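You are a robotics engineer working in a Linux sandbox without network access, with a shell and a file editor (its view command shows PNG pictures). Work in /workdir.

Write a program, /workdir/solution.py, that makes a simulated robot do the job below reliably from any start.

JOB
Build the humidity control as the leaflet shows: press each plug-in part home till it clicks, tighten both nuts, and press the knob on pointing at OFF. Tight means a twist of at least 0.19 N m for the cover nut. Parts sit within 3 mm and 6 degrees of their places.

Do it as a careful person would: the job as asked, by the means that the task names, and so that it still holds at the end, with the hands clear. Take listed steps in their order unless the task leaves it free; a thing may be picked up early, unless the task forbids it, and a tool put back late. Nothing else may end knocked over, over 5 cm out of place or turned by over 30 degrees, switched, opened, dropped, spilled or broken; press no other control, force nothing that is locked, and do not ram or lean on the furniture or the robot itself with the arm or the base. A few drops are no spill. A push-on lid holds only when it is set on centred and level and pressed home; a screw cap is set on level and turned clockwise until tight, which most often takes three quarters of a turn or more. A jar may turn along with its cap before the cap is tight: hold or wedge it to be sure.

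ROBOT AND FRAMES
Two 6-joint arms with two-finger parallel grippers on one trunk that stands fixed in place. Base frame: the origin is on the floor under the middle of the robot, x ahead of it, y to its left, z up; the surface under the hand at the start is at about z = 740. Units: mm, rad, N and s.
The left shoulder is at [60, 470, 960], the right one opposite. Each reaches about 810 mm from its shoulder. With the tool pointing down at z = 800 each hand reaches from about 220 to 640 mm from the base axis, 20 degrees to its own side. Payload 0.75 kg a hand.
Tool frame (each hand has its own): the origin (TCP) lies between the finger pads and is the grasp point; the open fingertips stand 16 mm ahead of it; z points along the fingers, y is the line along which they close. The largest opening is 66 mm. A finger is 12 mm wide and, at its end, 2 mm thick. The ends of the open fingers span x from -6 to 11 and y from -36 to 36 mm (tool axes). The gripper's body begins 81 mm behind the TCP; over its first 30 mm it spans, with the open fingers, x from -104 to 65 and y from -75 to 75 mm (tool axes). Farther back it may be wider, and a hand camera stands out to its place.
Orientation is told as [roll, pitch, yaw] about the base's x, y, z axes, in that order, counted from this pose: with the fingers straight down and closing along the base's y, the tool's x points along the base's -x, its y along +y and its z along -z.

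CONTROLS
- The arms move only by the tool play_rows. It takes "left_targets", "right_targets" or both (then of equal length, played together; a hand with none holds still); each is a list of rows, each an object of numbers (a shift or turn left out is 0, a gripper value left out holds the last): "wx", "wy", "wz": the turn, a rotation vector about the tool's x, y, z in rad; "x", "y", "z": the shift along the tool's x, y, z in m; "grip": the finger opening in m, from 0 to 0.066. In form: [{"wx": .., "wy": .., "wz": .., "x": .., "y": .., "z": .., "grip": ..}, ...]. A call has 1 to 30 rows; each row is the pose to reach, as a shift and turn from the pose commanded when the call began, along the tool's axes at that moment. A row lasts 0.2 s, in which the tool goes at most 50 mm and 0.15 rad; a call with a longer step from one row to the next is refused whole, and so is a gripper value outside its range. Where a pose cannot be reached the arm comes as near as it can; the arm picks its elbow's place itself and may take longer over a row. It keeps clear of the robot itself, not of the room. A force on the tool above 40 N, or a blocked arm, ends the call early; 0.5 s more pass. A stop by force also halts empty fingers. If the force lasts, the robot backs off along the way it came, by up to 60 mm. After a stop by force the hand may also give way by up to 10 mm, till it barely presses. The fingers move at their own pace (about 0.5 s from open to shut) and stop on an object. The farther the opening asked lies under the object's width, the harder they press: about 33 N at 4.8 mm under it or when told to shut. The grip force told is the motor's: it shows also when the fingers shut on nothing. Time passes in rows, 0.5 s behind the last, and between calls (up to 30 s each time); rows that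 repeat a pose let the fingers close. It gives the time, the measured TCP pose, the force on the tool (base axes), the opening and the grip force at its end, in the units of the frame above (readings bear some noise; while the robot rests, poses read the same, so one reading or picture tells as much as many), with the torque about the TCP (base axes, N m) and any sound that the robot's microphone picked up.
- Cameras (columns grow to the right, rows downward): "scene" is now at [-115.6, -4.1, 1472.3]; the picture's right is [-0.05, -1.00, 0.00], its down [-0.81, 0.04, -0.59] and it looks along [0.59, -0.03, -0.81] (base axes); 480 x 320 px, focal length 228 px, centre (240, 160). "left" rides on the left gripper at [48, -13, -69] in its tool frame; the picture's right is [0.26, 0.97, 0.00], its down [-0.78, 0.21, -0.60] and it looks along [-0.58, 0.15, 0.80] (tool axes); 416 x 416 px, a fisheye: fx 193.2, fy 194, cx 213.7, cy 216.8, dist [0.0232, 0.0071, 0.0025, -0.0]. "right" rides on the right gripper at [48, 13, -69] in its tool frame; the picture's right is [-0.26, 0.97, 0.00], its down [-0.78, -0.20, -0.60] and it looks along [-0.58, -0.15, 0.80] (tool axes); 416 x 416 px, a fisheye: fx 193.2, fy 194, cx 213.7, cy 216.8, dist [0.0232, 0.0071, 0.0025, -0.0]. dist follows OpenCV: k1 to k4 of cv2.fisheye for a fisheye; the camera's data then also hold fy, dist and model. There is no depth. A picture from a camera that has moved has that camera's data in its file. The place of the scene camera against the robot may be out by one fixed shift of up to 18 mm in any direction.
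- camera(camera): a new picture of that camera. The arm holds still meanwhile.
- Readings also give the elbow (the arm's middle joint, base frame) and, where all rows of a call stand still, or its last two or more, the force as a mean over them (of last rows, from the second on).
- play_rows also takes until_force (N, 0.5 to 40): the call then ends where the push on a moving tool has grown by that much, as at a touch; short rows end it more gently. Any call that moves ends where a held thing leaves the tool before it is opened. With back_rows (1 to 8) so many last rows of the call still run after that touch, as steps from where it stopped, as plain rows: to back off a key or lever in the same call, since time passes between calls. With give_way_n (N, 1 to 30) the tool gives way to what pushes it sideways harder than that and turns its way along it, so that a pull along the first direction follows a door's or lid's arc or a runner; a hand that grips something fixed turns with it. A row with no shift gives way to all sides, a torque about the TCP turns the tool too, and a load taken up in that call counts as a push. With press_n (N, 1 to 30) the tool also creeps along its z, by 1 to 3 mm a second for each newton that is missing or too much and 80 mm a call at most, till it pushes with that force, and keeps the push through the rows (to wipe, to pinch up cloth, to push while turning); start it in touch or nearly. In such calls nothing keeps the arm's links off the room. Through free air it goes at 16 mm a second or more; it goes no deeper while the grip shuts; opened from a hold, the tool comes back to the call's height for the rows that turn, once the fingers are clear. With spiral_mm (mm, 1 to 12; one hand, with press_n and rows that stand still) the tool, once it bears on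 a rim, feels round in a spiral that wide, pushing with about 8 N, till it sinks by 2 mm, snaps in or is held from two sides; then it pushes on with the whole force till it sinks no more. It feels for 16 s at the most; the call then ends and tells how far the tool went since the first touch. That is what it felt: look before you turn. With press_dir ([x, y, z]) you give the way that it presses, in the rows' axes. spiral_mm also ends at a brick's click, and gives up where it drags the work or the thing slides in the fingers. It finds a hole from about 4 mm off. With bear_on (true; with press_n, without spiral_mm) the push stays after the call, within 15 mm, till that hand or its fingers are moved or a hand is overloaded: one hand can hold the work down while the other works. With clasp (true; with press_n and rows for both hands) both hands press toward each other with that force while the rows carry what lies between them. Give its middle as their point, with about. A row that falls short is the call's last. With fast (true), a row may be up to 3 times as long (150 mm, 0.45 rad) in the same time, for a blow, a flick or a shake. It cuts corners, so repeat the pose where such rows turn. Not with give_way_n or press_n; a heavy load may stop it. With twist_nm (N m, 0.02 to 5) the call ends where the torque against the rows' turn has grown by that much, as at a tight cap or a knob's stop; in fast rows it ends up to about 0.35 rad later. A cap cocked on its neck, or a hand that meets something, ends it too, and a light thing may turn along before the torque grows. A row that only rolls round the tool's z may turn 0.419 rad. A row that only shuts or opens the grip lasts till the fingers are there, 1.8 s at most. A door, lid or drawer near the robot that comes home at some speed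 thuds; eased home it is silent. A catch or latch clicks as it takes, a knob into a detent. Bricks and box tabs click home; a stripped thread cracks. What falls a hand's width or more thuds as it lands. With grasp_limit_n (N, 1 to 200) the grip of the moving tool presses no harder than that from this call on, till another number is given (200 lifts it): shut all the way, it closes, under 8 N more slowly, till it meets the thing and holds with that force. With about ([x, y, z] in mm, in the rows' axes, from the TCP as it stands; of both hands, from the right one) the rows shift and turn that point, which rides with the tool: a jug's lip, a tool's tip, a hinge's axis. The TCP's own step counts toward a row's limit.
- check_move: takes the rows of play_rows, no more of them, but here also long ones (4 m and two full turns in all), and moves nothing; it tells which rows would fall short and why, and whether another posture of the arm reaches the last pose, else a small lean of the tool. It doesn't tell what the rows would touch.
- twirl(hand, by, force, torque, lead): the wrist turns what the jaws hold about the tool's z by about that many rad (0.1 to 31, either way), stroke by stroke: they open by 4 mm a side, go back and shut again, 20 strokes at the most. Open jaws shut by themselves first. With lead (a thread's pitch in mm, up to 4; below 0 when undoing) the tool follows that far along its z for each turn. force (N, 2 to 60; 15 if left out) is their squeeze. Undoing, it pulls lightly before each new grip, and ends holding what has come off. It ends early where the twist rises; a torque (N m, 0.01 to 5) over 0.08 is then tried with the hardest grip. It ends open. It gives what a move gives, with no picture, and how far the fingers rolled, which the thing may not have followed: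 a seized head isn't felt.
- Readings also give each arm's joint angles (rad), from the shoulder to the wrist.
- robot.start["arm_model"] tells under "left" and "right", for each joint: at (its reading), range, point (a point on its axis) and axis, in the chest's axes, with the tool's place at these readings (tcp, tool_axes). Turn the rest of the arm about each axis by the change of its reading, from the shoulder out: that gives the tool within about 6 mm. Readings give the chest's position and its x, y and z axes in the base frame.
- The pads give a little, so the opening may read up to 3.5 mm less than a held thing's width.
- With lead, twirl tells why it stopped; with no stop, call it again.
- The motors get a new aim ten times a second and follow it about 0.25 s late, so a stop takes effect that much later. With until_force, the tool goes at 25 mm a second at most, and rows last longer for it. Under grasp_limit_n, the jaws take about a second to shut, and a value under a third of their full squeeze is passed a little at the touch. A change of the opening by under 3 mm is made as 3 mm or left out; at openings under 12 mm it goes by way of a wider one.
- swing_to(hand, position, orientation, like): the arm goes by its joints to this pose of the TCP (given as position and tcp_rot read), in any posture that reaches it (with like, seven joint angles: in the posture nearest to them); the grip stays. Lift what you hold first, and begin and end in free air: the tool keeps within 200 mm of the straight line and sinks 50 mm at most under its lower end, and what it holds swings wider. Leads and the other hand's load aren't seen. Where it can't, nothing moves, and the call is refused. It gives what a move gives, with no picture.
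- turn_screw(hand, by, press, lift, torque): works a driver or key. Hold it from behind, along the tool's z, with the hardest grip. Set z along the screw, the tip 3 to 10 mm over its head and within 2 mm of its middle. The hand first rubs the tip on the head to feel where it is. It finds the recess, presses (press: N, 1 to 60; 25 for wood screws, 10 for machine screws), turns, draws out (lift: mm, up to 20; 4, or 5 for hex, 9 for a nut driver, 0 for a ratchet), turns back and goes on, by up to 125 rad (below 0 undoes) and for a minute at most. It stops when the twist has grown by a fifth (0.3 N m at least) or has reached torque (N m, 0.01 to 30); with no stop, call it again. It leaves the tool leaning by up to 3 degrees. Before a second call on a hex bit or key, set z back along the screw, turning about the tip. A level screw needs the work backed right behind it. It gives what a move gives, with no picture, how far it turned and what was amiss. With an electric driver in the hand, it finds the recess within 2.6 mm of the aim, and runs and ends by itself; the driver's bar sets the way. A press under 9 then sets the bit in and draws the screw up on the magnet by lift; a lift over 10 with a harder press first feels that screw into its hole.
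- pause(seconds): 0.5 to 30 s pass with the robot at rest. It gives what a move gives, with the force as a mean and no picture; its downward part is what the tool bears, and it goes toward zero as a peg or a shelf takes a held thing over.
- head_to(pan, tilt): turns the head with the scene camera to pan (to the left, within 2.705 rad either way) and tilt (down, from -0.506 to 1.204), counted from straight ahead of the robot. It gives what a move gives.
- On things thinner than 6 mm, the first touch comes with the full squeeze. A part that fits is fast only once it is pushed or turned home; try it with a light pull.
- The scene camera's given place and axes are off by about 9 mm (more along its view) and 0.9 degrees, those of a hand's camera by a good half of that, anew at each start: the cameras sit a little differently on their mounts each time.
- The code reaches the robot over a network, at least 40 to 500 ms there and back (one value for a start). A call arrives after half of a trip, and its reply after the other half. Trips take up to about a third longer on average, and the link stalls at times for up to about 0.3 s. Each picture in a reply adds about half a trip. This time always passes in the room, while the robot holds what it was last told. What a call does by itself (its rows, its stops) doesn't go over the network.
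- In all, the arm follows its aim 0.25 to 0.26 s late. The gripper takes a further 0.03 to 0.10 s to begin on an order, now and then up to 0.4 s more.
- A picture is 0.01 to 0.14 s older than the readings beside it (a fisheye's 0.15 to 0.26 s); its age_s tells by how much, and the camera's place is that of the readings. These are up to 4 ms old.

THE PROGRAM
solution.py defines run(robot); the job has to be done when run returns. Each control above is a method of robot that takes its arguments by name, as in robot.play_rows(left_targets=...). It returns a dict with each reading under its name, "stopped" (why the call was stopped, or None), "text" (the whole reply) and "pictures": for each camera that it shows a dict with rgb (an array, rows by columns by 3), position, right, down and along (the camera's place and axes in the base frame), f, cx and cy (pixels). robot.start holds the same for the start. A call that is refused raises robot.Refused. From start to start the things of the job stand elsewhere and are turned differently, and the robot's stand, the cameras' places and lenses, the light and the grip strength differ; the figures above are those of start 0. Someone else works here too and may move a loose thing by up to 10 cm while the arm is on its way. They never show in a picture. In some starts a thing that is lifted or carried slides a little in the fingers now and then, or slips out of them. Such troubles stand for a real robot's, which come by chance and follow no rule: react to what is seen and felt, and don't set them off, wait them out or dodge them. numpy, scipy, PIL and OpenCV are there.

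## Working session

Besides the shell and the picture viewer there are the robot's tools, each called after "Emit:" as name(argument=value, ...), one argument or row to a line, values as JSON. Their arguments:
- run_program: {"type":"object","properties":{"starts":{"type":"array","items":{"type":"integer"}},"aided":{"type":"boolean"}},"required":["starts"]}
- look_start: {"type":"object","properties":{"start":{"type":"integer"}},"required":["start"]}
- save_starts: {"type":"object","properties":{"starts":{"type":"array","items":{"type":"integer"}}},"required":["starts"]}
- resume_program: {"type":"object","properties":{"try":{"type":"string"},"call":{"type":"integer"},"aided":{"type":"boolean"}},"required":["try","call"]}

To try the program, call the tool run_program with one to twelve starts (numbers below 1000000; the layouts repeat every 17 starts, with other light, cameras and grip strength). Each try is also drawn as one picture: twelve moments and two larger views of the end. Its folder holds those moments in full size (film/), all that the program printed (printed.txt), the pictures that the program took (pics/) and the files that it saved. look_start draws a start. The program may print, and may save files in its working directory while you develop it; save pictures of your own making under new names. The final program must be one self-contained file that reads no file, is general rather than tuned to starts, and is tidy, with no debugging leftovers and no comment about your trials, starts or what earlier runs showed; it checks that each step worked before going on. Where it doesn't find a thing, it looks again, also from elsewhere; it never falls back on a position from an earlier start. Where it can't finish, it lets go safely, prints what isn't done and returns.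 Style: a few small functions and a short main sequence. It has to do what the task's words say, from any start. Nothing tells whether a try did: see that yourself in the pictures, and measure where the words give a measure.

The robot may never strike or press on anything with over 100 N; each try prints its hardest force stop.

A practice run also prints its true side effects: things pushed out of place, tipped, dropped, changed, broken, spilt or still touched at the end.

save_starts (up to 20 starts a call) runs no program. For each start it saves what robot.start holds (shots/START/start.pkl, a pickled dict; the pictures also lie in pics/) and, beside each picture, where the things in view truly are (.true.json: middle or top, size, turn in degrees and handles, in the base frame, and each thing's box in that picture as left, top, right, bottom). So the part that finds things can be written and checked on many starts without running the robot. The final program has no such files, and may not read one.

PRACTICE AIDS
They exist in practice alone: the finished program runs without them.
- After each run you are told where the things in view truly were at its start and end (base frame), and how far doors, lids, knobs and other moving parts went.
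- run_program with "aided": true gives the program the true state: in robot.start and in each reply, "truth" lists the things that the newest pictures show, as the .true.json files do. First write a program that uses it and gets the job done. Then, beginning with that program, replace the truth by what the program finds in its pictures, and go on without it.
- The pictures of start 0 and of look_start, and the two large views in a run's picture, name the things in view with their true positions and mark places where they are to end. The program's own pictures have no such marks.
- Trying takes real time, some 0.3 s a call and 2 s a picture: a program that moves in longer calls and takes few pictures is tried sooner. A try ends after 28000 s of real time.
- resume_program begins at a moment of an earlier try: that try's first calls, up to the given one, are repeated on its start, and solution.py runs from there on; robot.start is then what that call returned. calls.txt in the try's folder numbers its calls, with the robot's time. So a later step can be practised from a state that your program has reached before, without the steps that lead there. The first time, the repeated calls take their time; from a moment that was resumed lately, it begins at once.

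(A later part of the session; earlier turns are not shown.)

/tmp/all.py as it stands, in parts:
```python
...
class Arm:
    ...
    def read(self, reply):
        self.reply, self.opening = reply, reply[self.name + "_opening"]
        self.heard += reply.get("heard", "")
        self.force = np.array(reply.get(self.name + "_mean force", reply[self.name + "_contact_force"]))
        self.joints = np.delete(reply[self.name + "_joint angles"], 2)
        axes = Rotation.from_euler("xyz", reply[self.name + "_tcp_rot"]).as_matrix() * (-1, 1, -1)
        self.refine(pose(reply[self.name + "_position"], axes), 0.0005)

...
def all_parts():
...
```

```bash
cd /workdir/runs; cat > ../dev/ev.sh <<'E'
#!/bin/bash
grep -E "^(#[0-9]+ (PLAN|FOUND|VERIFY)|TIME|REFUSED|Trace|Not done|The hum|[a-z ]+: )" /workdir/runs/$1/log.txt | grep -v ": done" | sed -E 's/ +/ /g; s/\. / /g; s/\.\]/]/g; s/\.0 / /g' | cut -c1-${2:-150}
E
chmod +x ../dev/ev.sh; ../dev/ev.sh 034_start25 | sed -n '13,$p' | grep -v held
```

```text
#46 PLAN right nut right [-166 -391 0] tilts 30 60 pinch [-0 0 8] [-1 0 -0] cam up 0.9 o 34 sl 0.55 True
#46 PLAN knob right [-72 5 10] tilts 20 20 pinch [-0 0 11] [-0.5 0.9 0 ] cam up -0.3 o 40 sl 0.42 True
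TIME 82 CK ready call 46
#46 PLAN circuit board left [ 70 255 43] tilts 40 40 pinch [-0 -0 11] [0.9 0.5 0 ] cam up -0.6 o 31 sl 0.17 True
#102 VERIFY circuit board [ 0.5 -0.4 1.5 -0.5 -0.5 0 ]
TIME 200 CK circuit_board call 102
#102 PLAN red fuse left [172 260 -3] tilts 18 41 pinch [-0 0 12] [-0.2 0.3 0.9] cam up -0.6 o 40 sl 0.48 [-45 148 11]
#134 PLAN red fuse left [-46 293 10] tilts 45 45 pinch [-0 0 14] [-1 0 -0] cam up 0.7 o 18 sl 0.13 True
TIME 317 CK red_fuse call 169
#169 PLAN purple fuse left [-95 145 12] tilts 30 30 pinch [ 0 0 14] [-1 -0 -0] cam up 0.5 o 18 sl 0.15 True
purple fuse: the purple fuse did not click
#241 FOUND 3 views [('purple fuse', [59.0, 58.0, 29.0])]
#241 PLAN purple fuse left [59 58 29] tilts 35 30 pinch [ 1 -0 19] [0.1 1 0 ] cam up -0.5 o 34 sl 0.16 True
TIME 513 CK purple_fuse call 274
#274 PLAN sensor right [-59 101 7] tilts 15 15 pinch [ 0 0 22] [-0 -1 -0] cam up 0.3 o 35 sl 0.53 [-115 -319 7]
#307 PLAN sensor right [-116 -335 7] tilts 40 50 pinch [ 0 0 22] [ 0 1 -0] cam up -0.8 o 35 sl 0.46 True
sensor: the sensor did not go in
TIME 684 CK sensor call 360
#360 PLAN first relay left [-57 222 11] tilts 5 5 pinch [-0 0 25] [-1 0 0] cam up 0.1 o 37 sl 0.46 [-45 187 11]
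#387 PLAN first relay right [-43 167 11] tilts 45 45 pinch [-0 -0 25] [-1 -0 -0] cam up 0.7 o 37 sl 0.22 True
first relay: the first relay is not where it was
#407 FOUND 3 views [('first relay', [-44.0, 262.0, 11.0])]
#407 PLAN first relay left [-44 262 11] tilts 20 20 pinch [ 0 -0 25] [1 0 0] cam up 0.3 o 37 sl 0.25 [-105 -34 11]
#433 PLAN first relay right [-119 -26 11] tilts 45 45 pinch [ 0 0 25] [-1 0 0] cam up 0.7 o 37 sl 0.22 True
TIME 905 CK first_relay call 468
#468 PLAN second relay right [-139 113 11] tilts 60 30 pinch [ 0 0 30] [-1 -0 -0] cam up 0.5 o 37 sl 0.3 True
TIME 972 CK second_relay call 504
#504 PLAN green plug right [-149 -179 6] tilts 40 50 pinch [-0 0 16] [-0 -1 -0] cam up 0.8 o 37 sl 0.27 True
TIME 1045 CK green_plug call 541
#541 PLAN orange plug right [-71 -95 7] tilts 45 45 pinch [-0 0 16] [ 0 -1 -0] cam up 0.7 o 37 sl 0.39 True
orange plug: the orange plug did not go in
orange plug: the orange plug did not go in
#623 PLAN orange plug right [-114 -334 13] tilts 15 15 pinch [ 0 0 16] [1 0 0] cam up 0.3 o 22 sl 0.31 True
TIME 1266 CK orange_plug call 661
#661 PLAN blue plug right [-157 -270 7] tilts 30 60 pinch [-0 0 16] [ 0 1 -0] cam up -0.9 o 37 sl 0.42 True
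TIME 1336 CK blue_plug call 699
#699 PLAN grey plug right [ -95 -140 13] tilts 10 10 pinch [ 0 -0 16] [-1 0 -0] cam up 0.2 o 22 sl 0.45 True
TIME 1407 CK grey_plug call 733
#733 PLAN cover right [ 56 -331 31] tilts 15 15 pinch [ 0 -0 59] [ 0.9 -0.5 0 ] cam up 0.3 o 58 sl 0.34 True
#796 VERIFY cover [ 0 0.7 -0.1 -0.1 0.3 0 ]
TIME 1498 CK cover call 796
#796 PLAN left nut right [ -55 -325 7] tilts 30 30 pinch [-0 -0 8] [-0.5 -0.9 0 ] cam up 0.5 o 34 sl 0.27 True
left nut: the left nut is not where it was
#845 FOUND 3 views [('left nut', [41.0, 140.0, 6.0])]
#845 PLAN left nut left [ 41 140 6] tilts 40 50 pinch [ 0 -0 8] [-0.5 0.9 0 ] cam up -0.8 o 34 sl 0.43 [-42 300 12]
left nut: the left nut is not where it was
#861 FOUND 3 views [('left nut', [40.0, 139.0, 6.0])]
#861 PLAN left nut left [ 40 139 6] tilts 20 20 pinch [-0 0 8] [-0.3 -1 -0 ] cam up -0.3 o 34 sl 0.3 True
#864 PLAN left nut left [ 41 140 6] tilts 50 40 pinch [-0 0 6] [-0.5 0.9 0 ] cam up 0.6 o 31 sl 0.46 [-48 290 12]
#894 FOUND 3 views [('left nut', [-63.0, 305.0, 12.0])]
#894 PLAN left nut left [-63 305 12] tilts 42 50 pinch [0 0 8] [-1 -0.3 0 ] cam up 0.8 o 34 sl 0.36 True
TIME 1924 CK left_nut call 1045
#1045 PLAN right nut right [-166 -391 0] tilts 30 60 pinch [-0 0 8] [-1 0 -0] cam up 0.9 o 34 sl 0.55 True
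right nut: the fingers missed the nut
right nut: the right nut is not where it was
#1111 FOUND 3 views [('right nut', [58.0, -53.0, 66.0])]
#1111 PLAN right nut right [ 58 -53 66] tilts 50 40 pinch [-0 -0 6] [-0.5 -0.9 0 ] cam up -0.6 o 31 sl 0.32 [ -40 -153 12]
#1140 PLAN right nut right [ -45 -148 12] tilts 40 50 pinch [-0 0 8] [-0.5 0.9 -0 ] cam up 0.8 o 34 sl 0.52 True
right nut: the right nut is not where it was
#1184 FOUND 3 views [('right nut', [50.0, -77.0, 72.0])]
#1184 PLAN right nut right [ 50 -77 72] tilts 50 40 pinch [-0 -0 8] [1 0 0] cam up -0.6 o 34 sl 0.54 True
TIME 2317 CK right_nut call 1268
#1268 PLAN knob right [-72 5 10] tilts 20 20 pinch [-0 0 11] [-0.5 0.9 0 ] cam up -0.3 o 40 sl 0.41 True
#1305 VERIFY knob [-0.2 -0.4 0.4 -1.3 -2.7 2.4]
TIME 2369 CK knob call 1305
The humidity control is built.
```

```bash
cd /workdir/runs; ../dev/ev.sh 034_start32 130 | awk '!s[substr($0,index($0," "))]++' | head -50; sed -n '3,30p' 034_start32/log.txt | cut -c1-170
```

```text
#46 FOUND 14 views [('cover', [70.0, -255.0, 31.0])]
#46 FOUND 14 views []
#46 PLAN red fuse NONE [137 53 4]
#69 FOUND 3 views [('red fuse', [137.0, 53.0, 4.0])]
#1005 PLAN purple fuse left [ 28 135 4] tilts 25 25 pinch [-2 0 14] [-0 -1 0] cam up -0.4 o 31 sl 0.36 [-118 115 4]
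#1005 PLAN sensor left [-47 120 7] tilts 15 15 pinch [ 0 -0 22] [ 0 -1 0] cam up 0.3 o 35 sl 0.21 [-37 184 7]
#1005 PLAN first relay left [-23 397 5] tilts 27 25 pinch [ 0 -0 18] [ 0 -0 -1] cam up -0.4 o 44 sl 0.3 [-30 179 14]
#1005 PLAN second relay left [-24 286 11] tilts 5 5 pinch [ 0 0 25] [-1 0 -0] cam up -0.1 o 37 sl 0.2 [-30 179 11]
#1005 PLAN green plug right [-120 -224 6] tilts 25 65 pinch [-2 0 21] [-0 1 0] cam up -0.9 o 37 sl 0.28 True
#1005 PLAN orange plug right [-139 -69 7] tilts 35 55 pinch [ 0 -0 16] [-0 1 0] cam up -0.8 o 37 sl 0.39 True
#1005 PLAN blue plug right [ -70 -243 6] tilts 40 50 pinch [-4 0 16] [0 1 0] cam up -0.8 o 34 sl 0.45 True
#1005 PLAN grey plug right [-139 -146 6] tilts 30 60 pinch [ 0 0 16] [ 0 1 -0] cam up -0.9 o 37 sl 0.5 True
#1005 PLAN left nut right [ -82 -367 7] tilts 30 30 pinch [ 0 -0 8] [-0.3 1 0 ] cam up 0.5 o 34 sl 0.25 True
#1005 PLAN right nut right [ -55 -292 7] tilts 10 10 pinch [-0 -0 8] [-0.7 -0.7 -0 ] cam up 0.2 o 34 sl 0.41 True
#1005 PLAN knob right [-95 0 10] tilts 20 20 pinch [-0 -0 11] [ 0.3 -1 -0 ] cam up 0.3 o 40 sl 0.38 True
TIME 2632 CK ready call 1005
#1005 PLAN circuit board left [ 70 255 43] tilts 55 55 pinch [ 0 -0 55] [-0.7 -0.7 0 ] cam up 0.8 o 15 sl 0.04 True
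#1019 PLAN circuit board left held tilts 54 54 pinch [ 1 -1 54] [-0.7 -0.7 0 ] cam up 0.8 o 14 sl 0.03 True
circuit board: no way was found to carry the circuit board
#1023 PLAN circuit board left held tilts 53 54 pinch [ 1 -1 54] [-0.7 -0.7 0 ] cam up 0.8 o 14 sl 0.03 True
#1025 PLAN circuit board left held tilts 51 54 pinch [ 1 -1 54] [-0.7 -0.7 0 ] cam up 0.8 o 14 sl 0.03 True
#1027 PLAN circuit board left held tilts 50 54 pinch [ 1 -1 54] [-0.7 -0.7 0 ] cam up 0.8 o 14 sl 0.03 True
#1029 PLAN circuit board left held tilts 48 54 pinch [ 1 -1 54] [-0.7 -0.7 0 ] cam up 0.8 o 14 sl 0.03 True
#1031 PLAN circuit board left held tilts 47 54 pinch [ 1 -1 54] [-0.7 -0.7 0 ] cam up 0.8 o 14 sl 0.03 True
#1033 PLAN circuit board left held tilts 45 54 pinch [ 1 -1 54] [-0.7 -0.7 0 ] cam up 0.8 o 14 sl 0.03 True
#1035 PLAN circuit board left held tilts 44 54 pinch [ 1 -1 54] [-0.7 -0.7 0 ] cam up 0.8 o 14 sl 0.03 True
#1037 PLAN circuit board left held tilts 42 54 pinch [ 1 -1 54] [-0.7 -0.7 0 ] cam up 0.8 o 14 sl 0.03 True
TIME 2715 CK circuit_board call 1039
Not done: circuit board, red fuse, purple fuse, sensor, first relay, second relay, green plug, orange plug, blue plug, grey plug, 
#46 PLAN red fuse NONE [137.  53.   4.]
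#46 PLAN red fuse NONE [137.  53.   4.]
 #54 settled in 4 [ 2.3  1.1  6.1  1.8 -0.1 -1.4]
#69 FOUND 3 views [('red fuse', [137.0, 53.0, 4.0])]
#69 PLAN red fuse NONE [137.  53.   4.]
#69 PLAN red fuse NONE [137.  53.   4.]
 #78 settled in 4 [ 2.3 -0.3  5.6  1.6  0.2 -1.3]
#93 FOUND 3 views [('red fuse', [137.0, 53.0, 4.0])]
#93 PLAN red fuse NONE [137.  53.   4.]
#93 PLAN red fuse NONE [137.  53.   4.]
 #102 settled in 4 [ 2.9 -0.1  6.8  1.2 -0.5 -0.9]
#117 FOUND 3 views [('red fuse', [137.0, 53.0, 4.0])]
#117 PLAN red fuse NONE [137.  53.   4.]
#117 PLAN red fuse NONE [137.  53.   4.]
 #126 settled in 4 [ 2.2  0.3  5.9  1.4 -0.  -1.2]
#141 FOUND 3 views [('red fuse', [137.0, 53.0, 4.0])]
#141 PLAN red fuse NONE [137.  53.   4.]
#141 PLAN red fuse NONE [137.  53.   4.]
 #150 settled in 4 [ 2.4  0.9  5.8  1.5 -0.  -0.9]
#165 FOUND 3 views [('red fuse', [137.0, 53.0, 4.0])]
#165 PLAN red fuse NONE [137.  53.   4.]
#165 PLAN red fuse NONE [137.  53.   4.]
 #174 settled in 4 [ 3.1 -0.6  5.6  1.4 -0.2 -1. ]
#189 FOUND 3 views [('red fuse', [137.0, 53.0, 4.0])]
#189 PLAN red fuse NONE [137.  53.   4.]
#189 PLAN red fuse NONE [137.  53.   4.]
 #198 settled in 4 [ 2.3  0.7  6.1  1.4 -0.1 -0.9]
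#213 FOUND 3 views [('red fuse', [137.0, 53.0, 4.0])]
```

View /workdir/runs/034_start32/film.png

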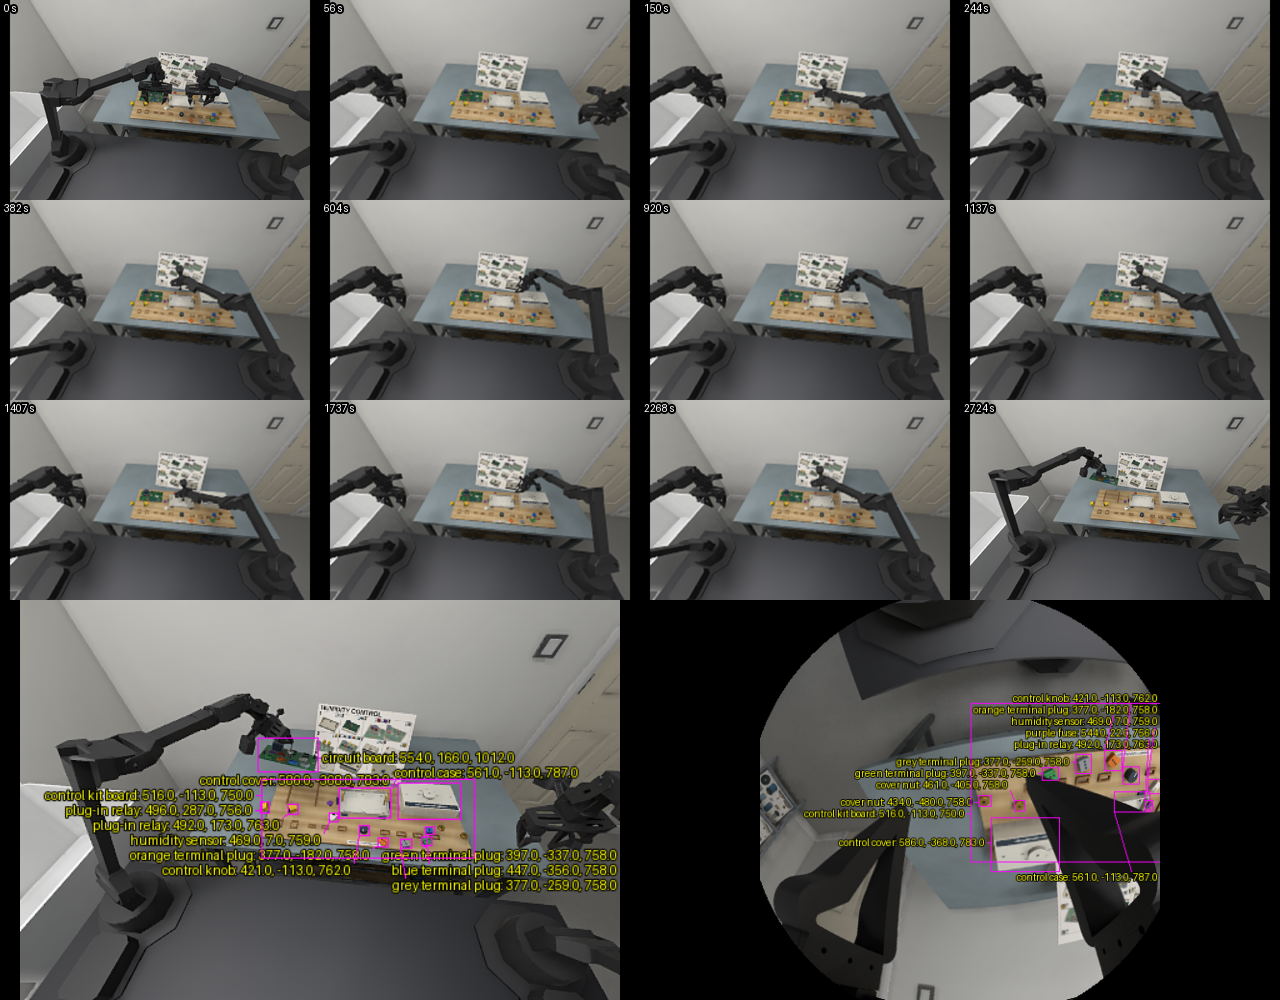

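```bash
cd /workdir/runs; cat > ../dev/lg.sh <<'E'
#!/bin/bash
awk -v a=$2 -v b=$3 '{ if (match($0,/#[0-9]+/)) n=substr($0,RSTART+1,RLENGTH-1)+0; if (n>=a && n<=b) print }' /workdir/runs/$1/log.txt | sed -E 's/ +/ /g; s/\. / /g; s/\.\]/]/g; s/\[ /[/g; s/ \]/]/g; s/ j4 .*//; s/np.float(64|32)//g; s/\((left|right) hand\)//' | cut -c1-${4:-150}
E
chmod +x ../dev/lg.sh; ../dev/lg.sh 034_start24 46 400 | grep -v "^ #[0-9]* grip" | sed -n '17,$p' | awk '!s[substr($0,index($0," "))]++' | head -120
```

```text
#90 PLAN circuit board left [70 255 43] tilts 30.0 30.0 pinch [0 0 11] [-0.9 -0.5 -0] cam up 0.5 o 31 sl 0.21 True
 #94 confirm circuit board ((0.75), None) True [0.1 0 0.3 -0.1 0.1 -0.1]
 #98 settled in 1 [0.1 -0.4 0 0 -0.1 0.2]
 #102 hold [0.68 0.68] True [0.6 -0.1 -0.6 0.2 0.9 0.3] drift [0.3 0.3 0.4 0.1 -0.1 0]
#102 PLAN circuit board left held tilts 30.0 29.0 pinch [0 -0 10] [-0.9 -0.5 0] cam up 0.5 o 30 sl 0.2 True
 #105 hold [0.68 0.68] True [-0 -0 0 -0 0 0] drift [0.1 -0 -0.3 0 0 0.1]
 #106 settled in 1 [0.1 -0.4 -2.6 0.1 -0.1 -0]
 #109 settled in 3 [1.1 0.8 -3.1 -0.1 -0 0.3]
 #110 hold [0.69 0.69] True [0 0 0 0 -0 0] drift [0.2 0.1 0.5 0 -0.2 0.1]
 #111 settled in 1 [-0.2 -0.1 -2.7 0.1 0.1 0]
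 #112 hold [0.68 0.68] True [0 -0 0 0 0 0] drift [0.4 0.1 0.4 -0 -0.2 0.1]
 #113 settled in 1 [0.3 0.4 -0.3 0.2 0 0.1]
 #114 hold [0.68 0.68] True [-0 -0 0 -0 -0 0] drift [0.3 0.2 0.4 -0 -0.2 0.1]
 #116 settled in 2 [-0.5 0.2 -1 0 0.1 -0.3]
 #117 hold [0.69 0.69] True [0 -0 0 -0 0.2 0] drift [0 -0 0.5 -0 -0.3 0.1]
 #118 settled in 1 [-0.4 0.9 -1.2 -0 -0.2 0.2]
 #119 settled in 1 [0.5 0.1 -1.8 -0 -0.4 0.2]
 #120 settled in 1 [0.3 -0.4 -1.3 -0.1 -0.3 0.1]
 #121 settled in 1 [0.5 -0.8 -0.4 0 -0 0.1]
 #122 settled in 1 [0.2 -0.6 -0.2 -0.3 -0.1 0.1]
 #123 settled in 1 [0.8 -0.3 0.4 -0.2 -0.3 -0.1]
 #124 push 5 [-2 2 6] went [0 -0.1 -0.3 -0.1 0.1 0.2] at [45.9 -0.5 13.2]
#137 VERIFY circuit board [0.6 -0.2 0.5 -0.1 -1 0]
TIME 317 CK circuit_board call 137
circuit board: done
#137 PLAN red fuse left [2 400 -8] tilts 35.0 55.0 pinch [-2 0 14] [-0 1 0] cam up -0.8 o 31 sl 0.27 True
 #141 confirm red fuse ((0.72), (0.73)) True [0.4 0.3 0.5 -0.2 0.1 -0.1]
 #145 settled in 1 [0.8 0.4 0.4 0.2 -0.2 0]
 #149 hold [0.65 0.72] True [0.4 -0.1 -1.5 0 3.3 0.2] drift [-0.2 -0.2 0.5 -0 -0.1 0]
#149 PLAN red fuse left held tilts 35.0 59.0 pinch [-2 0 14] [-0 1 -0] cam up -0.9 o 30 sl 0.26 True
 #153 hold [0.82 0.86] True [-0.8 0.3 1.2 0.6 -2 -0.3] drift [-0.3 0.3 0.4 0.1 -0.1 -0.1]
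 #156 settled in 3 [0.4 -0.9 -0.9 -0.8 0.5 0.1]
 #157 hold [0.82 0.82] True [-0.1 -0 -0 -0 -0.4 0.4] drift [-0.2 0.3 0.4 0 -0.2 -0.1]
 #158 settled in 1 [0.1 -0.3 0.8 -0.4 0 0]
 #158 settled in 0 [0.1 -0.3 0.8 -0.4 0 0]
 #161 push 4 [-9 8 2] went [0.1 -0.2 -0.2 0.1 -0 -0] at [43.8 28.6 20.3]
 #162 row 3 : it sank and bears again, or is held from two sides {'the left went': [0.1, 0.2, -4.6], 'heard': 'snap'} [-7.58, 6.52, 8.9]
 #163 seek (4,) {} went [0.1 0.3 -4.4 -0.6 -1.5 0.4] load at [44.6 28.7 16.2]
TIME 376 CK red_fuse call 168
red fuse: done
#168 PLAN purple fuse left [-104 116 4] tilts 0.0 0.0 pinch [-0 0 12] [0 0 -1] cam up 0.0 o 33 sl 0.57 [-35 256 4]
 #172 confirm purple fuse ((0.75), (0.67)) True [0.2 0 0.1 -0.2 0.2 1.3]
 #175 settled in 0 [0.1 -0.2 1.2 0.1 -0.1 0.2]
 #179 hold [0.75 0.76] True [-0.6 0.2 0 -0.2 2.5 -0.3] drift [-0.5 0.6 0.1 0 0.1 0.2]
#179 PLAN purple fuse left held tilts 0.0 3.0 pinch [-1 -1 12] [0 0 -1] cam up -0.0 o 32 sl 0.59 [-35 256 4]
 #184 hold [0.65 0.65] True [-0.3 0 0.4 -0 -3 0.7] drift [-0.4 -0.1 0.2 0 0 -0]
 #185 settled in 1 [-0.1 0.2 0.7 -0.2 -0.1 -0.1]
 #186 hold [0.66 0.66] True [-0 -0 0.2 0.1 -1.2 -0] drift [-0.4 -0.1 -0.2 0 -0 -0]
 #187 settled in 1 [-0.9 0 0.5 -0.2 -0.1 0]
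 #189 settled in 2 [0.4 0.4 -0.2 -0 -0.3 -0.2]
 #195 confirm purple fuse ((0.84), (0.75)) True [-0.4 0.3 -0.2 0 0.1 -0.5]
#195 PLAN purple fuse left [-46 249 4] tilts 35.0 55.0 pinch [-2 -0 14] [-0 1 -0] cam up -0.8 o 31 sl 0.33 True
 #199 confirm purple fuse ((0.86), (0.73)) True [0.2 -0 0.3 -0.1 -0.1 -0.5]
 #203 settled in 1 [0.2 -0.2 0 -0.3 0.3 -0.1]
 #207 hold [0.82 0.83] True [-0 -0.3 -0.7 -0.1 0.7 -0] drift [-0.3 0.2 -0 0.2 0 -0.1]
#207 PLAN purple fuse left held tilts 34.0 56.0 pinch [-2 0 14] [0 1 -0] cam up -0.8 o 30 sl 0.33 True
 #212 hold [0.69 0.69] True [-0.4 0.2 0.7 1.4 -0.8 -0.4] drift [-0.3 0.8 0.4 -0 -0.1 -0]
 #213 settled in 1 [-0.8 0.7 -0.9 0 0 -0.4]
 #214 hold [0.68 0.7] True [0.4 -0.1 -0.6 -2 1.5 0.4] drift [-0.2 0.6 0.1 0 -0.1 -0.1]
 #215 settled in 1 [0.9 -0.4 0.9 -0 0.5 0.4]
 #216 settled in 1 [0.7 -0.2 0.3 -0 0.6 0.3]
 #219 push 4 [-3 2 2] went [2.2 -0.1 1.6 -0.4 -0.5 -0.1] at [45.4 58.2 22.8]
 #220 row 3 : it sank and bears again, or is held from two sides {'the left went': [6.3, 4.0, -6.5]} [-1.98, 0.98, 9.17]
 #221 seek (4,) {} went [7.4 3.3 -7.7 0.3 -0.7 -0.8] load at [53.1 61.5 15.2]
 #222 push 16 [1 0 14] went [0.1 0.1 0.1 0 0 -0.2] at [53.2 61.6 15.3]
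 #223 push 27 [-5 5 31] went [0.4 0 -0.1 0.2 0.1 -0.3] at [53.6 61.6 15.2]
 #224 push 36 [-2 1 35] went [-0 0.1 -0 -0.1 0 -0] at [53.6 61.7 15.2]
 #225 row 3 : the force on the tool passed its limit at 44 N (the readings are from after the stop) {} None
 #225 push 46 [-0 -0 0] went [0.1 -0.9 -0.4 0.2 0.1 -0.4] at [53.6 60.9 14.7]
 #227 hold [0.26 0.29] True [0 0 0 0 0 0] drift [-0.2 0.4 0.1 0 -0.2 -0]
 #237 settled in 1 [0.7 0.4 0.9 0.2 0 0]
 #238 push 16 [-3 1 16] went [-2.9 1.1 -8.6 0.5 0.5 0.1] at [45.2 61.7 34.9]
 #239 row 5 : the force on the tool passed its limit at 40 N (the readings are from after the stop) {} [-8.59, 4.23, 19.85]
 #239 push 27 [-9 4 20] went [-8.7 2.9 -15.3 1.2 2.2 -0] at [35.9 64.9 19.5]
purple fuse: the purple fuse did not click
#256 FOUND 3 views [('purple fuse', [57.0, 51.0, 22.0])]
#256 PLAN purple fuse NONE [57 51 22]
purple fuse: the purple fuse is out of reach
#298 FOUND 3 views [('purple fuse', [57.0, 51.0, 21.0])]
#298 PLAN purple fuse NONE [57 51 21]
#326 FOUND 3 views [('purple fuse', [56.0, 51.0, 22.0])]
#326 PLAN purple fuse NONE [56 51 22]
TIME 862 CK purple_fuse call 371
Not done: purple fuse, sensor, first relay, second relay, green plug, orange plug, blue plug, grey plug, cover, left nut, right nut, knob
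```

```bash
cd /workdir/dev; cat > t58.py <<'E'
from n import *
import re
P={p.name:p for p in all_parts()[1]+all_parts()[3]+[all_parts()[4]]}
num=lambda s:np.array([float(x) for x in s.split()])
for f in sorted(glob.glob('/workdir/runs/02[0-3]*/log.txt')+glob.glob('/workdir/runs/03[2-9]*/log.txt')):
    name=None; L=open(f).read().split('\n'); last=None
    for i,l in enumerate(L):
        m=re.match(r'#\d+ PLAN (.*) (left|right) held tilts \S+ (\S+)',l)
        if m: name,arm,tl=m.groups()
        m=re.search(r'settled in \d+ \[(.*)\]',l)
        if m: last=num(m[1])
        m=re.search(r'push 4 \[(.*?)\] went \[(.*?)\] at \[(.*?)\]',l)
        if m and name in P:
            at=num(m[3])-P[name].seat[:3,3]; w=num(m[2])[:3]; s=''
            for k in L[i+1:i+4]:
                q=re.search(r'seek .* load at \[(.*?)\]',k)
                if q: s=f'seek-> {(num(q[1])-P[name].seat[:3,3]).round(1)}'; break
            print(f[14:25],f'{name:12}',arm[0],tl,'settle',last[:3],'landed',(at-w).round(1),'push',num(m[1]),w,s)
E
python t58.py | sed -E 's/ +/ /g; s/\[ /[/g; s/\. / /g'
```

```text
023_start13 sensor l 51.0 settle [-0.2 -0.3 0.7] landed [1.2 -1.9 4.8] push [-4 7 4.] [-0.1 -0 0.2] seek-> [0.8 0.6 1 ]
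023_start13 first relay l 51.0 settle [0.3 -0 0.3] landed [1.8 -0.1 4.9] push [-4 3 4.] [0 0 0.] seek-> [1.1 0.5 1.6]
023_start13 second relay r 29.0 settle [0.1 0.5 0.5] landed [-0.4 0.6 3.6] push [-10 -10 0.] [0.7 -0.2 -0.2] 
023_start13 green plug l 49.0 settle [0.5 -0.1 0.3] landed [1.1 -2 5.8] push [-3 3 4.] [0.2 -0.2 0 ] seek-> [2 0.3 3.7]
023_start13 orange plug l 61.0 settle [-0.3 0.3 0.3] landed [0.7 -0.6 5.8] push [-3 6 5.] [0.6 0 -0.2] seek-> [0.2 1 0.6]
023_start13 blue plug r 40.0 settle [-2.6 1.4 0.6] landed [0.7 -0.3 4.5] push [-6 -7 5.] [0 0.2 0.1] seek-> [0.2 -0.2 1.4]
023_start13 grey plug l 60.0 settle [0.1 0.2 -0.2] landed [0.6 -1.6 6 ] push [-3 5 2.] [0.6 -0.1 0.2] seek-> [0.9 0 3 ]
032_start13 left nut r 52.0 settle [0.7 0.4 2 ] landed [0.7 1.3 10.6] push [-6 -9 5.] [0 0 0.] seek-> [0.3 0.5 4.4]
032_start13 right nut r 20.0 settle [-0.5 0 -1.8] landed [-0.4 0.6 4.4] push [1 2 8.] [0.3 -0.2 -0.8] 
033_start13 knob l 22.0 settle [0.9 -0.7 -0.2] landed [3.7 -0.4 8.3] push [1 0 6.] [0.7 -0.4 -0.2] seek-> [-1 0.3 -3.2]
034_start24 red fuse l 59.0 settle [0.1 -0.3 0.8] landed [0.7 -1.2 4.9] push [-9 8 2.] [0.1 -0.2 -0.2] seek-> [1.6 -1.3 0.6]
034_start24 purple fuse l 56.0 settle [0.7 -0.2 0.3] landed [0.2 -1.7 5.6] push [-3 2 2.] [2.2 -0.1 1.6] seek-> [10.1 1.5 -0.4]
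034_start25 red fuse l 45.0 settle [0.9 0.6 -0.1] landed [-0.3 -1.6 5.1] push [-3 4 3.] [0.2 -0.2 -0 ] seek-> [-0.7 -1.3 0.8]
034_start25 purple fuse l 30.0 settle [-0.2 0.8 -1 ] landed [0.4 1.2 0.6] push [-9 7 4.] [0.2 0 -0 ] 
034_start25 purple fuse l 37.0 settle [-0.4 0 -0.4] landed [0.8 -0.7 6.4] push [4 -7 5.] [-0.1 -0.2 0 ] seek-> [1.1 -0.5 1.2]
034_start25 sensor r 50.0 settle [0.2 0.5 0.7] landed [1.4 2.4 7 ] push [-2 -3 1.] [2.7 2.9 3.8] seek-> [8.6 7.2 7.5]
034_start25 sensor r 53.0 settle [0.8 0.1 0.6] landed [1.2 1.1 5.6] push [-8 -7 6.] [-0.1 0.2 0 ] seek-> [-0.3 -0.5 0.6]
034_start25 first relay r 44.0 settle [-0.1 0.6 -0.2] landed [1.5 1.7 6.2] push [-5 -4 5.] [0.2 -0 -0.2] seek-> [2.8 2.3 4.3]
034_start25 second relay r 29.0 settle [0.4 -0.7 -0 ] landed [2.2 -0.6 4.7] push [5 1 7.] [-0 -0.2 0 ] seek-> [2.1 0.2 0.5]
034_start25 green plug r 49.0 settle [-0.1 0.2 -0 ] landed [1.1 1.8 6 ] push [-3 -4 4.] [0.1 -0 0.1] seek-> [0.8 -2.3 4.2]
034_start25 orange plug r 44.0 settle [-0.1 1.8 -0.1] landed [0.8 2.3 5 ] push [-2 -3 3.] [0.1 0.6 -0.2] seek-> [-8 1.4 4.9]
034_start25 orange plug r 36.0 settle [-0 0.6 -0.9] landed [1.6 0.8 4.9] push [-3 -3 2.] [0 1.9 0.6] seek-> [-2.8 -3.2 4.4]
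034_start25 orange plug r 14.0 settle [2.1 -0.3 2.2] landed [2 1.2 5.2] push [0 -1 6.] [0 0.1 -0 ] seek-> [1.7 -1.5 2.2]
034_start25 blue plug r 61.0 settle [-0.5 0.8 -1.3] landed [0.9 1.4 6 ] push [-3 -4 2.] [-0.1 0.2 0.1] seek-> [-1.1 0 3.6]
034_start25 grey plug r 11.0 settle [0.4 -0 0.2] landed [1.7 1.3 5.6] push [1 0 2.] [0.8 1.4 -0.2] seek-> [2 -1.7 3.7]
034_start25 left nut r 29.0 settle [0.6 0.1 -1.8] landed [1.7 0.5 10.1] push [-3 -4 4.] [0.2 0.2 0.3] seek-> [-2.5 20.5 1.7]
034_start25 left nut l 50.0 settle [0.3 0.4 -1.3] landed [1.2 -1.9 9.8] push [-5 3 4.] [-0.1 -0 -0 ] seek-> [-0.5 -0.5 4.2]
034_start25 right nut r 58.0 settle [0.8 -0 0.5] landed [0.1 -0.2 3.8] push [-4 -2 6.] [0.1 0 0 ] 
034_start25 right nut r 38.0 settle [-0 0.3 -2.3] landed [1.6 1 5.7] push [-0 0 6.] [0.8 -0.4 -0.3] 
034_start25 right nut r 38.0 settle [-0.7 0.2 -0.8] landed [0.9 -0.1 5.8] push [-1 -0 6.] [0.1 0.1 -0 ] 
034_start25 knob r 19.0 settle [0.7 0.4 0.3] landed [0.1 1.3 1.6] push [-2 -2 5.] [0.1 -0 -0.1] 
```

```bash
cd /workdir/runs; ../dev/lg.sh 034_start25 810 845 | grep -v "settled"; echo; ../dev/lg.sh 034_start25 1062 1105 | grep -v "settled"; echo;  ../dev/lg.sh 034_start25 1280 1306
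```

```text
 #813 hold [0.79 0.8] True [-0.3 -0.1 0.6 -0.2 0.3 -0] drift [-0.6 0.3 0.5 0.1 0 0.1]
 #815 hold [0.8 0.81] True [-0 0 -0 -0.1 -0.2 -0.1] drift [-0.2 0.2 -0.1 0.1 0 0]
 #820 push 4 [-3 -4 4] went [0.2 0.2 0.3 0.1 0.1 0.1] at [46.9 86.7 69.9]
 #821 row 3 : it sank and bears again, or is held from two sides {'the right went': [-6.4, 17.1, -5.9]} [-1.2, -2.45, 8.19]
 #822 seek (4,) {} went [-4.7 19.4 -9 1.5 -1.3 0.1] load at [42.5 106.5 61.2]
 #824 grip [31.1] 31.1 moved [-0.2 -0.1 0.1]
 #831 confirm left nut ((0.16), (0.2)) True [0 0 0 0 0 0]
left nut: the left nut is not where it was
 #833 grip [42.9] 42.8 moved [-0 -0.4 0]
#845 FOUND 3 views [('left nut', [41.0, 140.0, 6.0])]
#845 PLAN left nut left [41 140 6] tilts 40.0 50.0 pinch [0 -0 8] [-0.5 0.9 0] cam up -0.8 o 34 sl 0.43 [-42 300 12]

 #1063 hold [0.88 0.89] True [-0.2 0 -0.2 -0.2 -4.4 -0.6] drift [-0 0.2 1.2 -0 -0 -0]
 #1067 hold [0.88 0.89] True [0 -0 0 0.1 -0 0] drift [-0.5 0.1 0.2 -0.1 0.1 0]
 #1072 push 4 [-4 -2 6] went [0.1 0 0 0 -0.1 0] at [45.2 -86.2 63.3]
 #1074 grip [31.2] 31.2 moved [-0.6 -0.2 -0.3]
 #1082 confirm right nut ((0.75), (0.53)) True [-0.9 1.3 4 -0.2 -0.7 0.1]
 #1087 grip [0] 22.3 moved [0.4 -0.3 0.4]
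 #1089 grip [37] 37.3 moved [-0.1 1 0.4]
 #1089 stroke from [0.5 0.9 1] 16 False
 #1092 grip [0] 5.0 moved [-0.5 -0.2 -0.4]
right nut: the fingers missed the nut
 #1094 grip [11] 10.9 moved [0.9 0.1 -0.2]
 #1099 confirm right nut ((0.18), (0.2)) True [0 0 0 0 0 0]
right nut: the right nut is not where it was
 #1101 grip [42.9] 42.9 moved [0.2 0.1 -0.1]

 #1280 hold [0.51 0.59] True [-0.5 0.4 -1.2 -1.8 -1.4 0.2] drift [0.5 0.3 1.1 -0 0 0.2]
#1280 PLAN knob right held tilts 20.0 19.0 pinch [0 0 10] [-0.5 0.9 -0] cam up -0.3 o 40 sl 0.39 True
 #1284 hold [0.56 0.57] True [-0 0.1 0.1 0.4 0 0] drift [0.5 0.3 0.1 -0.2 0.2 -0]
 #1285 settled in 1 [1.1 -0.2 0.6 0.2 -0.1 -0.2]
 #1286 hold [0.56 0.57] True [0 0 -0.2 0.1 0.1 -0.1] drift [0.5 1.3 1.2 -0 0.1 0.1]
 #1287 settled in 1 [0.7 0.4 0.3 -0 -0.1 -0]
 #1287 settled in 0 [0.7 0.4 0.3 -0 -0.1 -0]
 #1291 push 4 [-2 -2 5] went [0.1 -0 -0.1 0 -0 -0] at [45.2 1.3 73.5]
 #1292 push 16 [-3 -2 16] went [0.2 -0.2 -1 -0.4 -0 0] at [45.4 1 72.4]
 #1293 {'heard': 'snap'} [0.65, 0.97, 25.37]
 #1293 push 27 [1 1 25] went [-0.2 0.1 -0.8 -0.3 -0.1 -0.2] at [45.2 0.9 71.6]
 #1296 grip [36.8] 36.9 moved [0.1 -0.1 -0]
#1305 VERIFY knob [-0.2 -0.4 0.4 -1.3 -2.7 2.4]
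TIME 2369 CK knob call 1305
knob: done
The humidity control is built.
```

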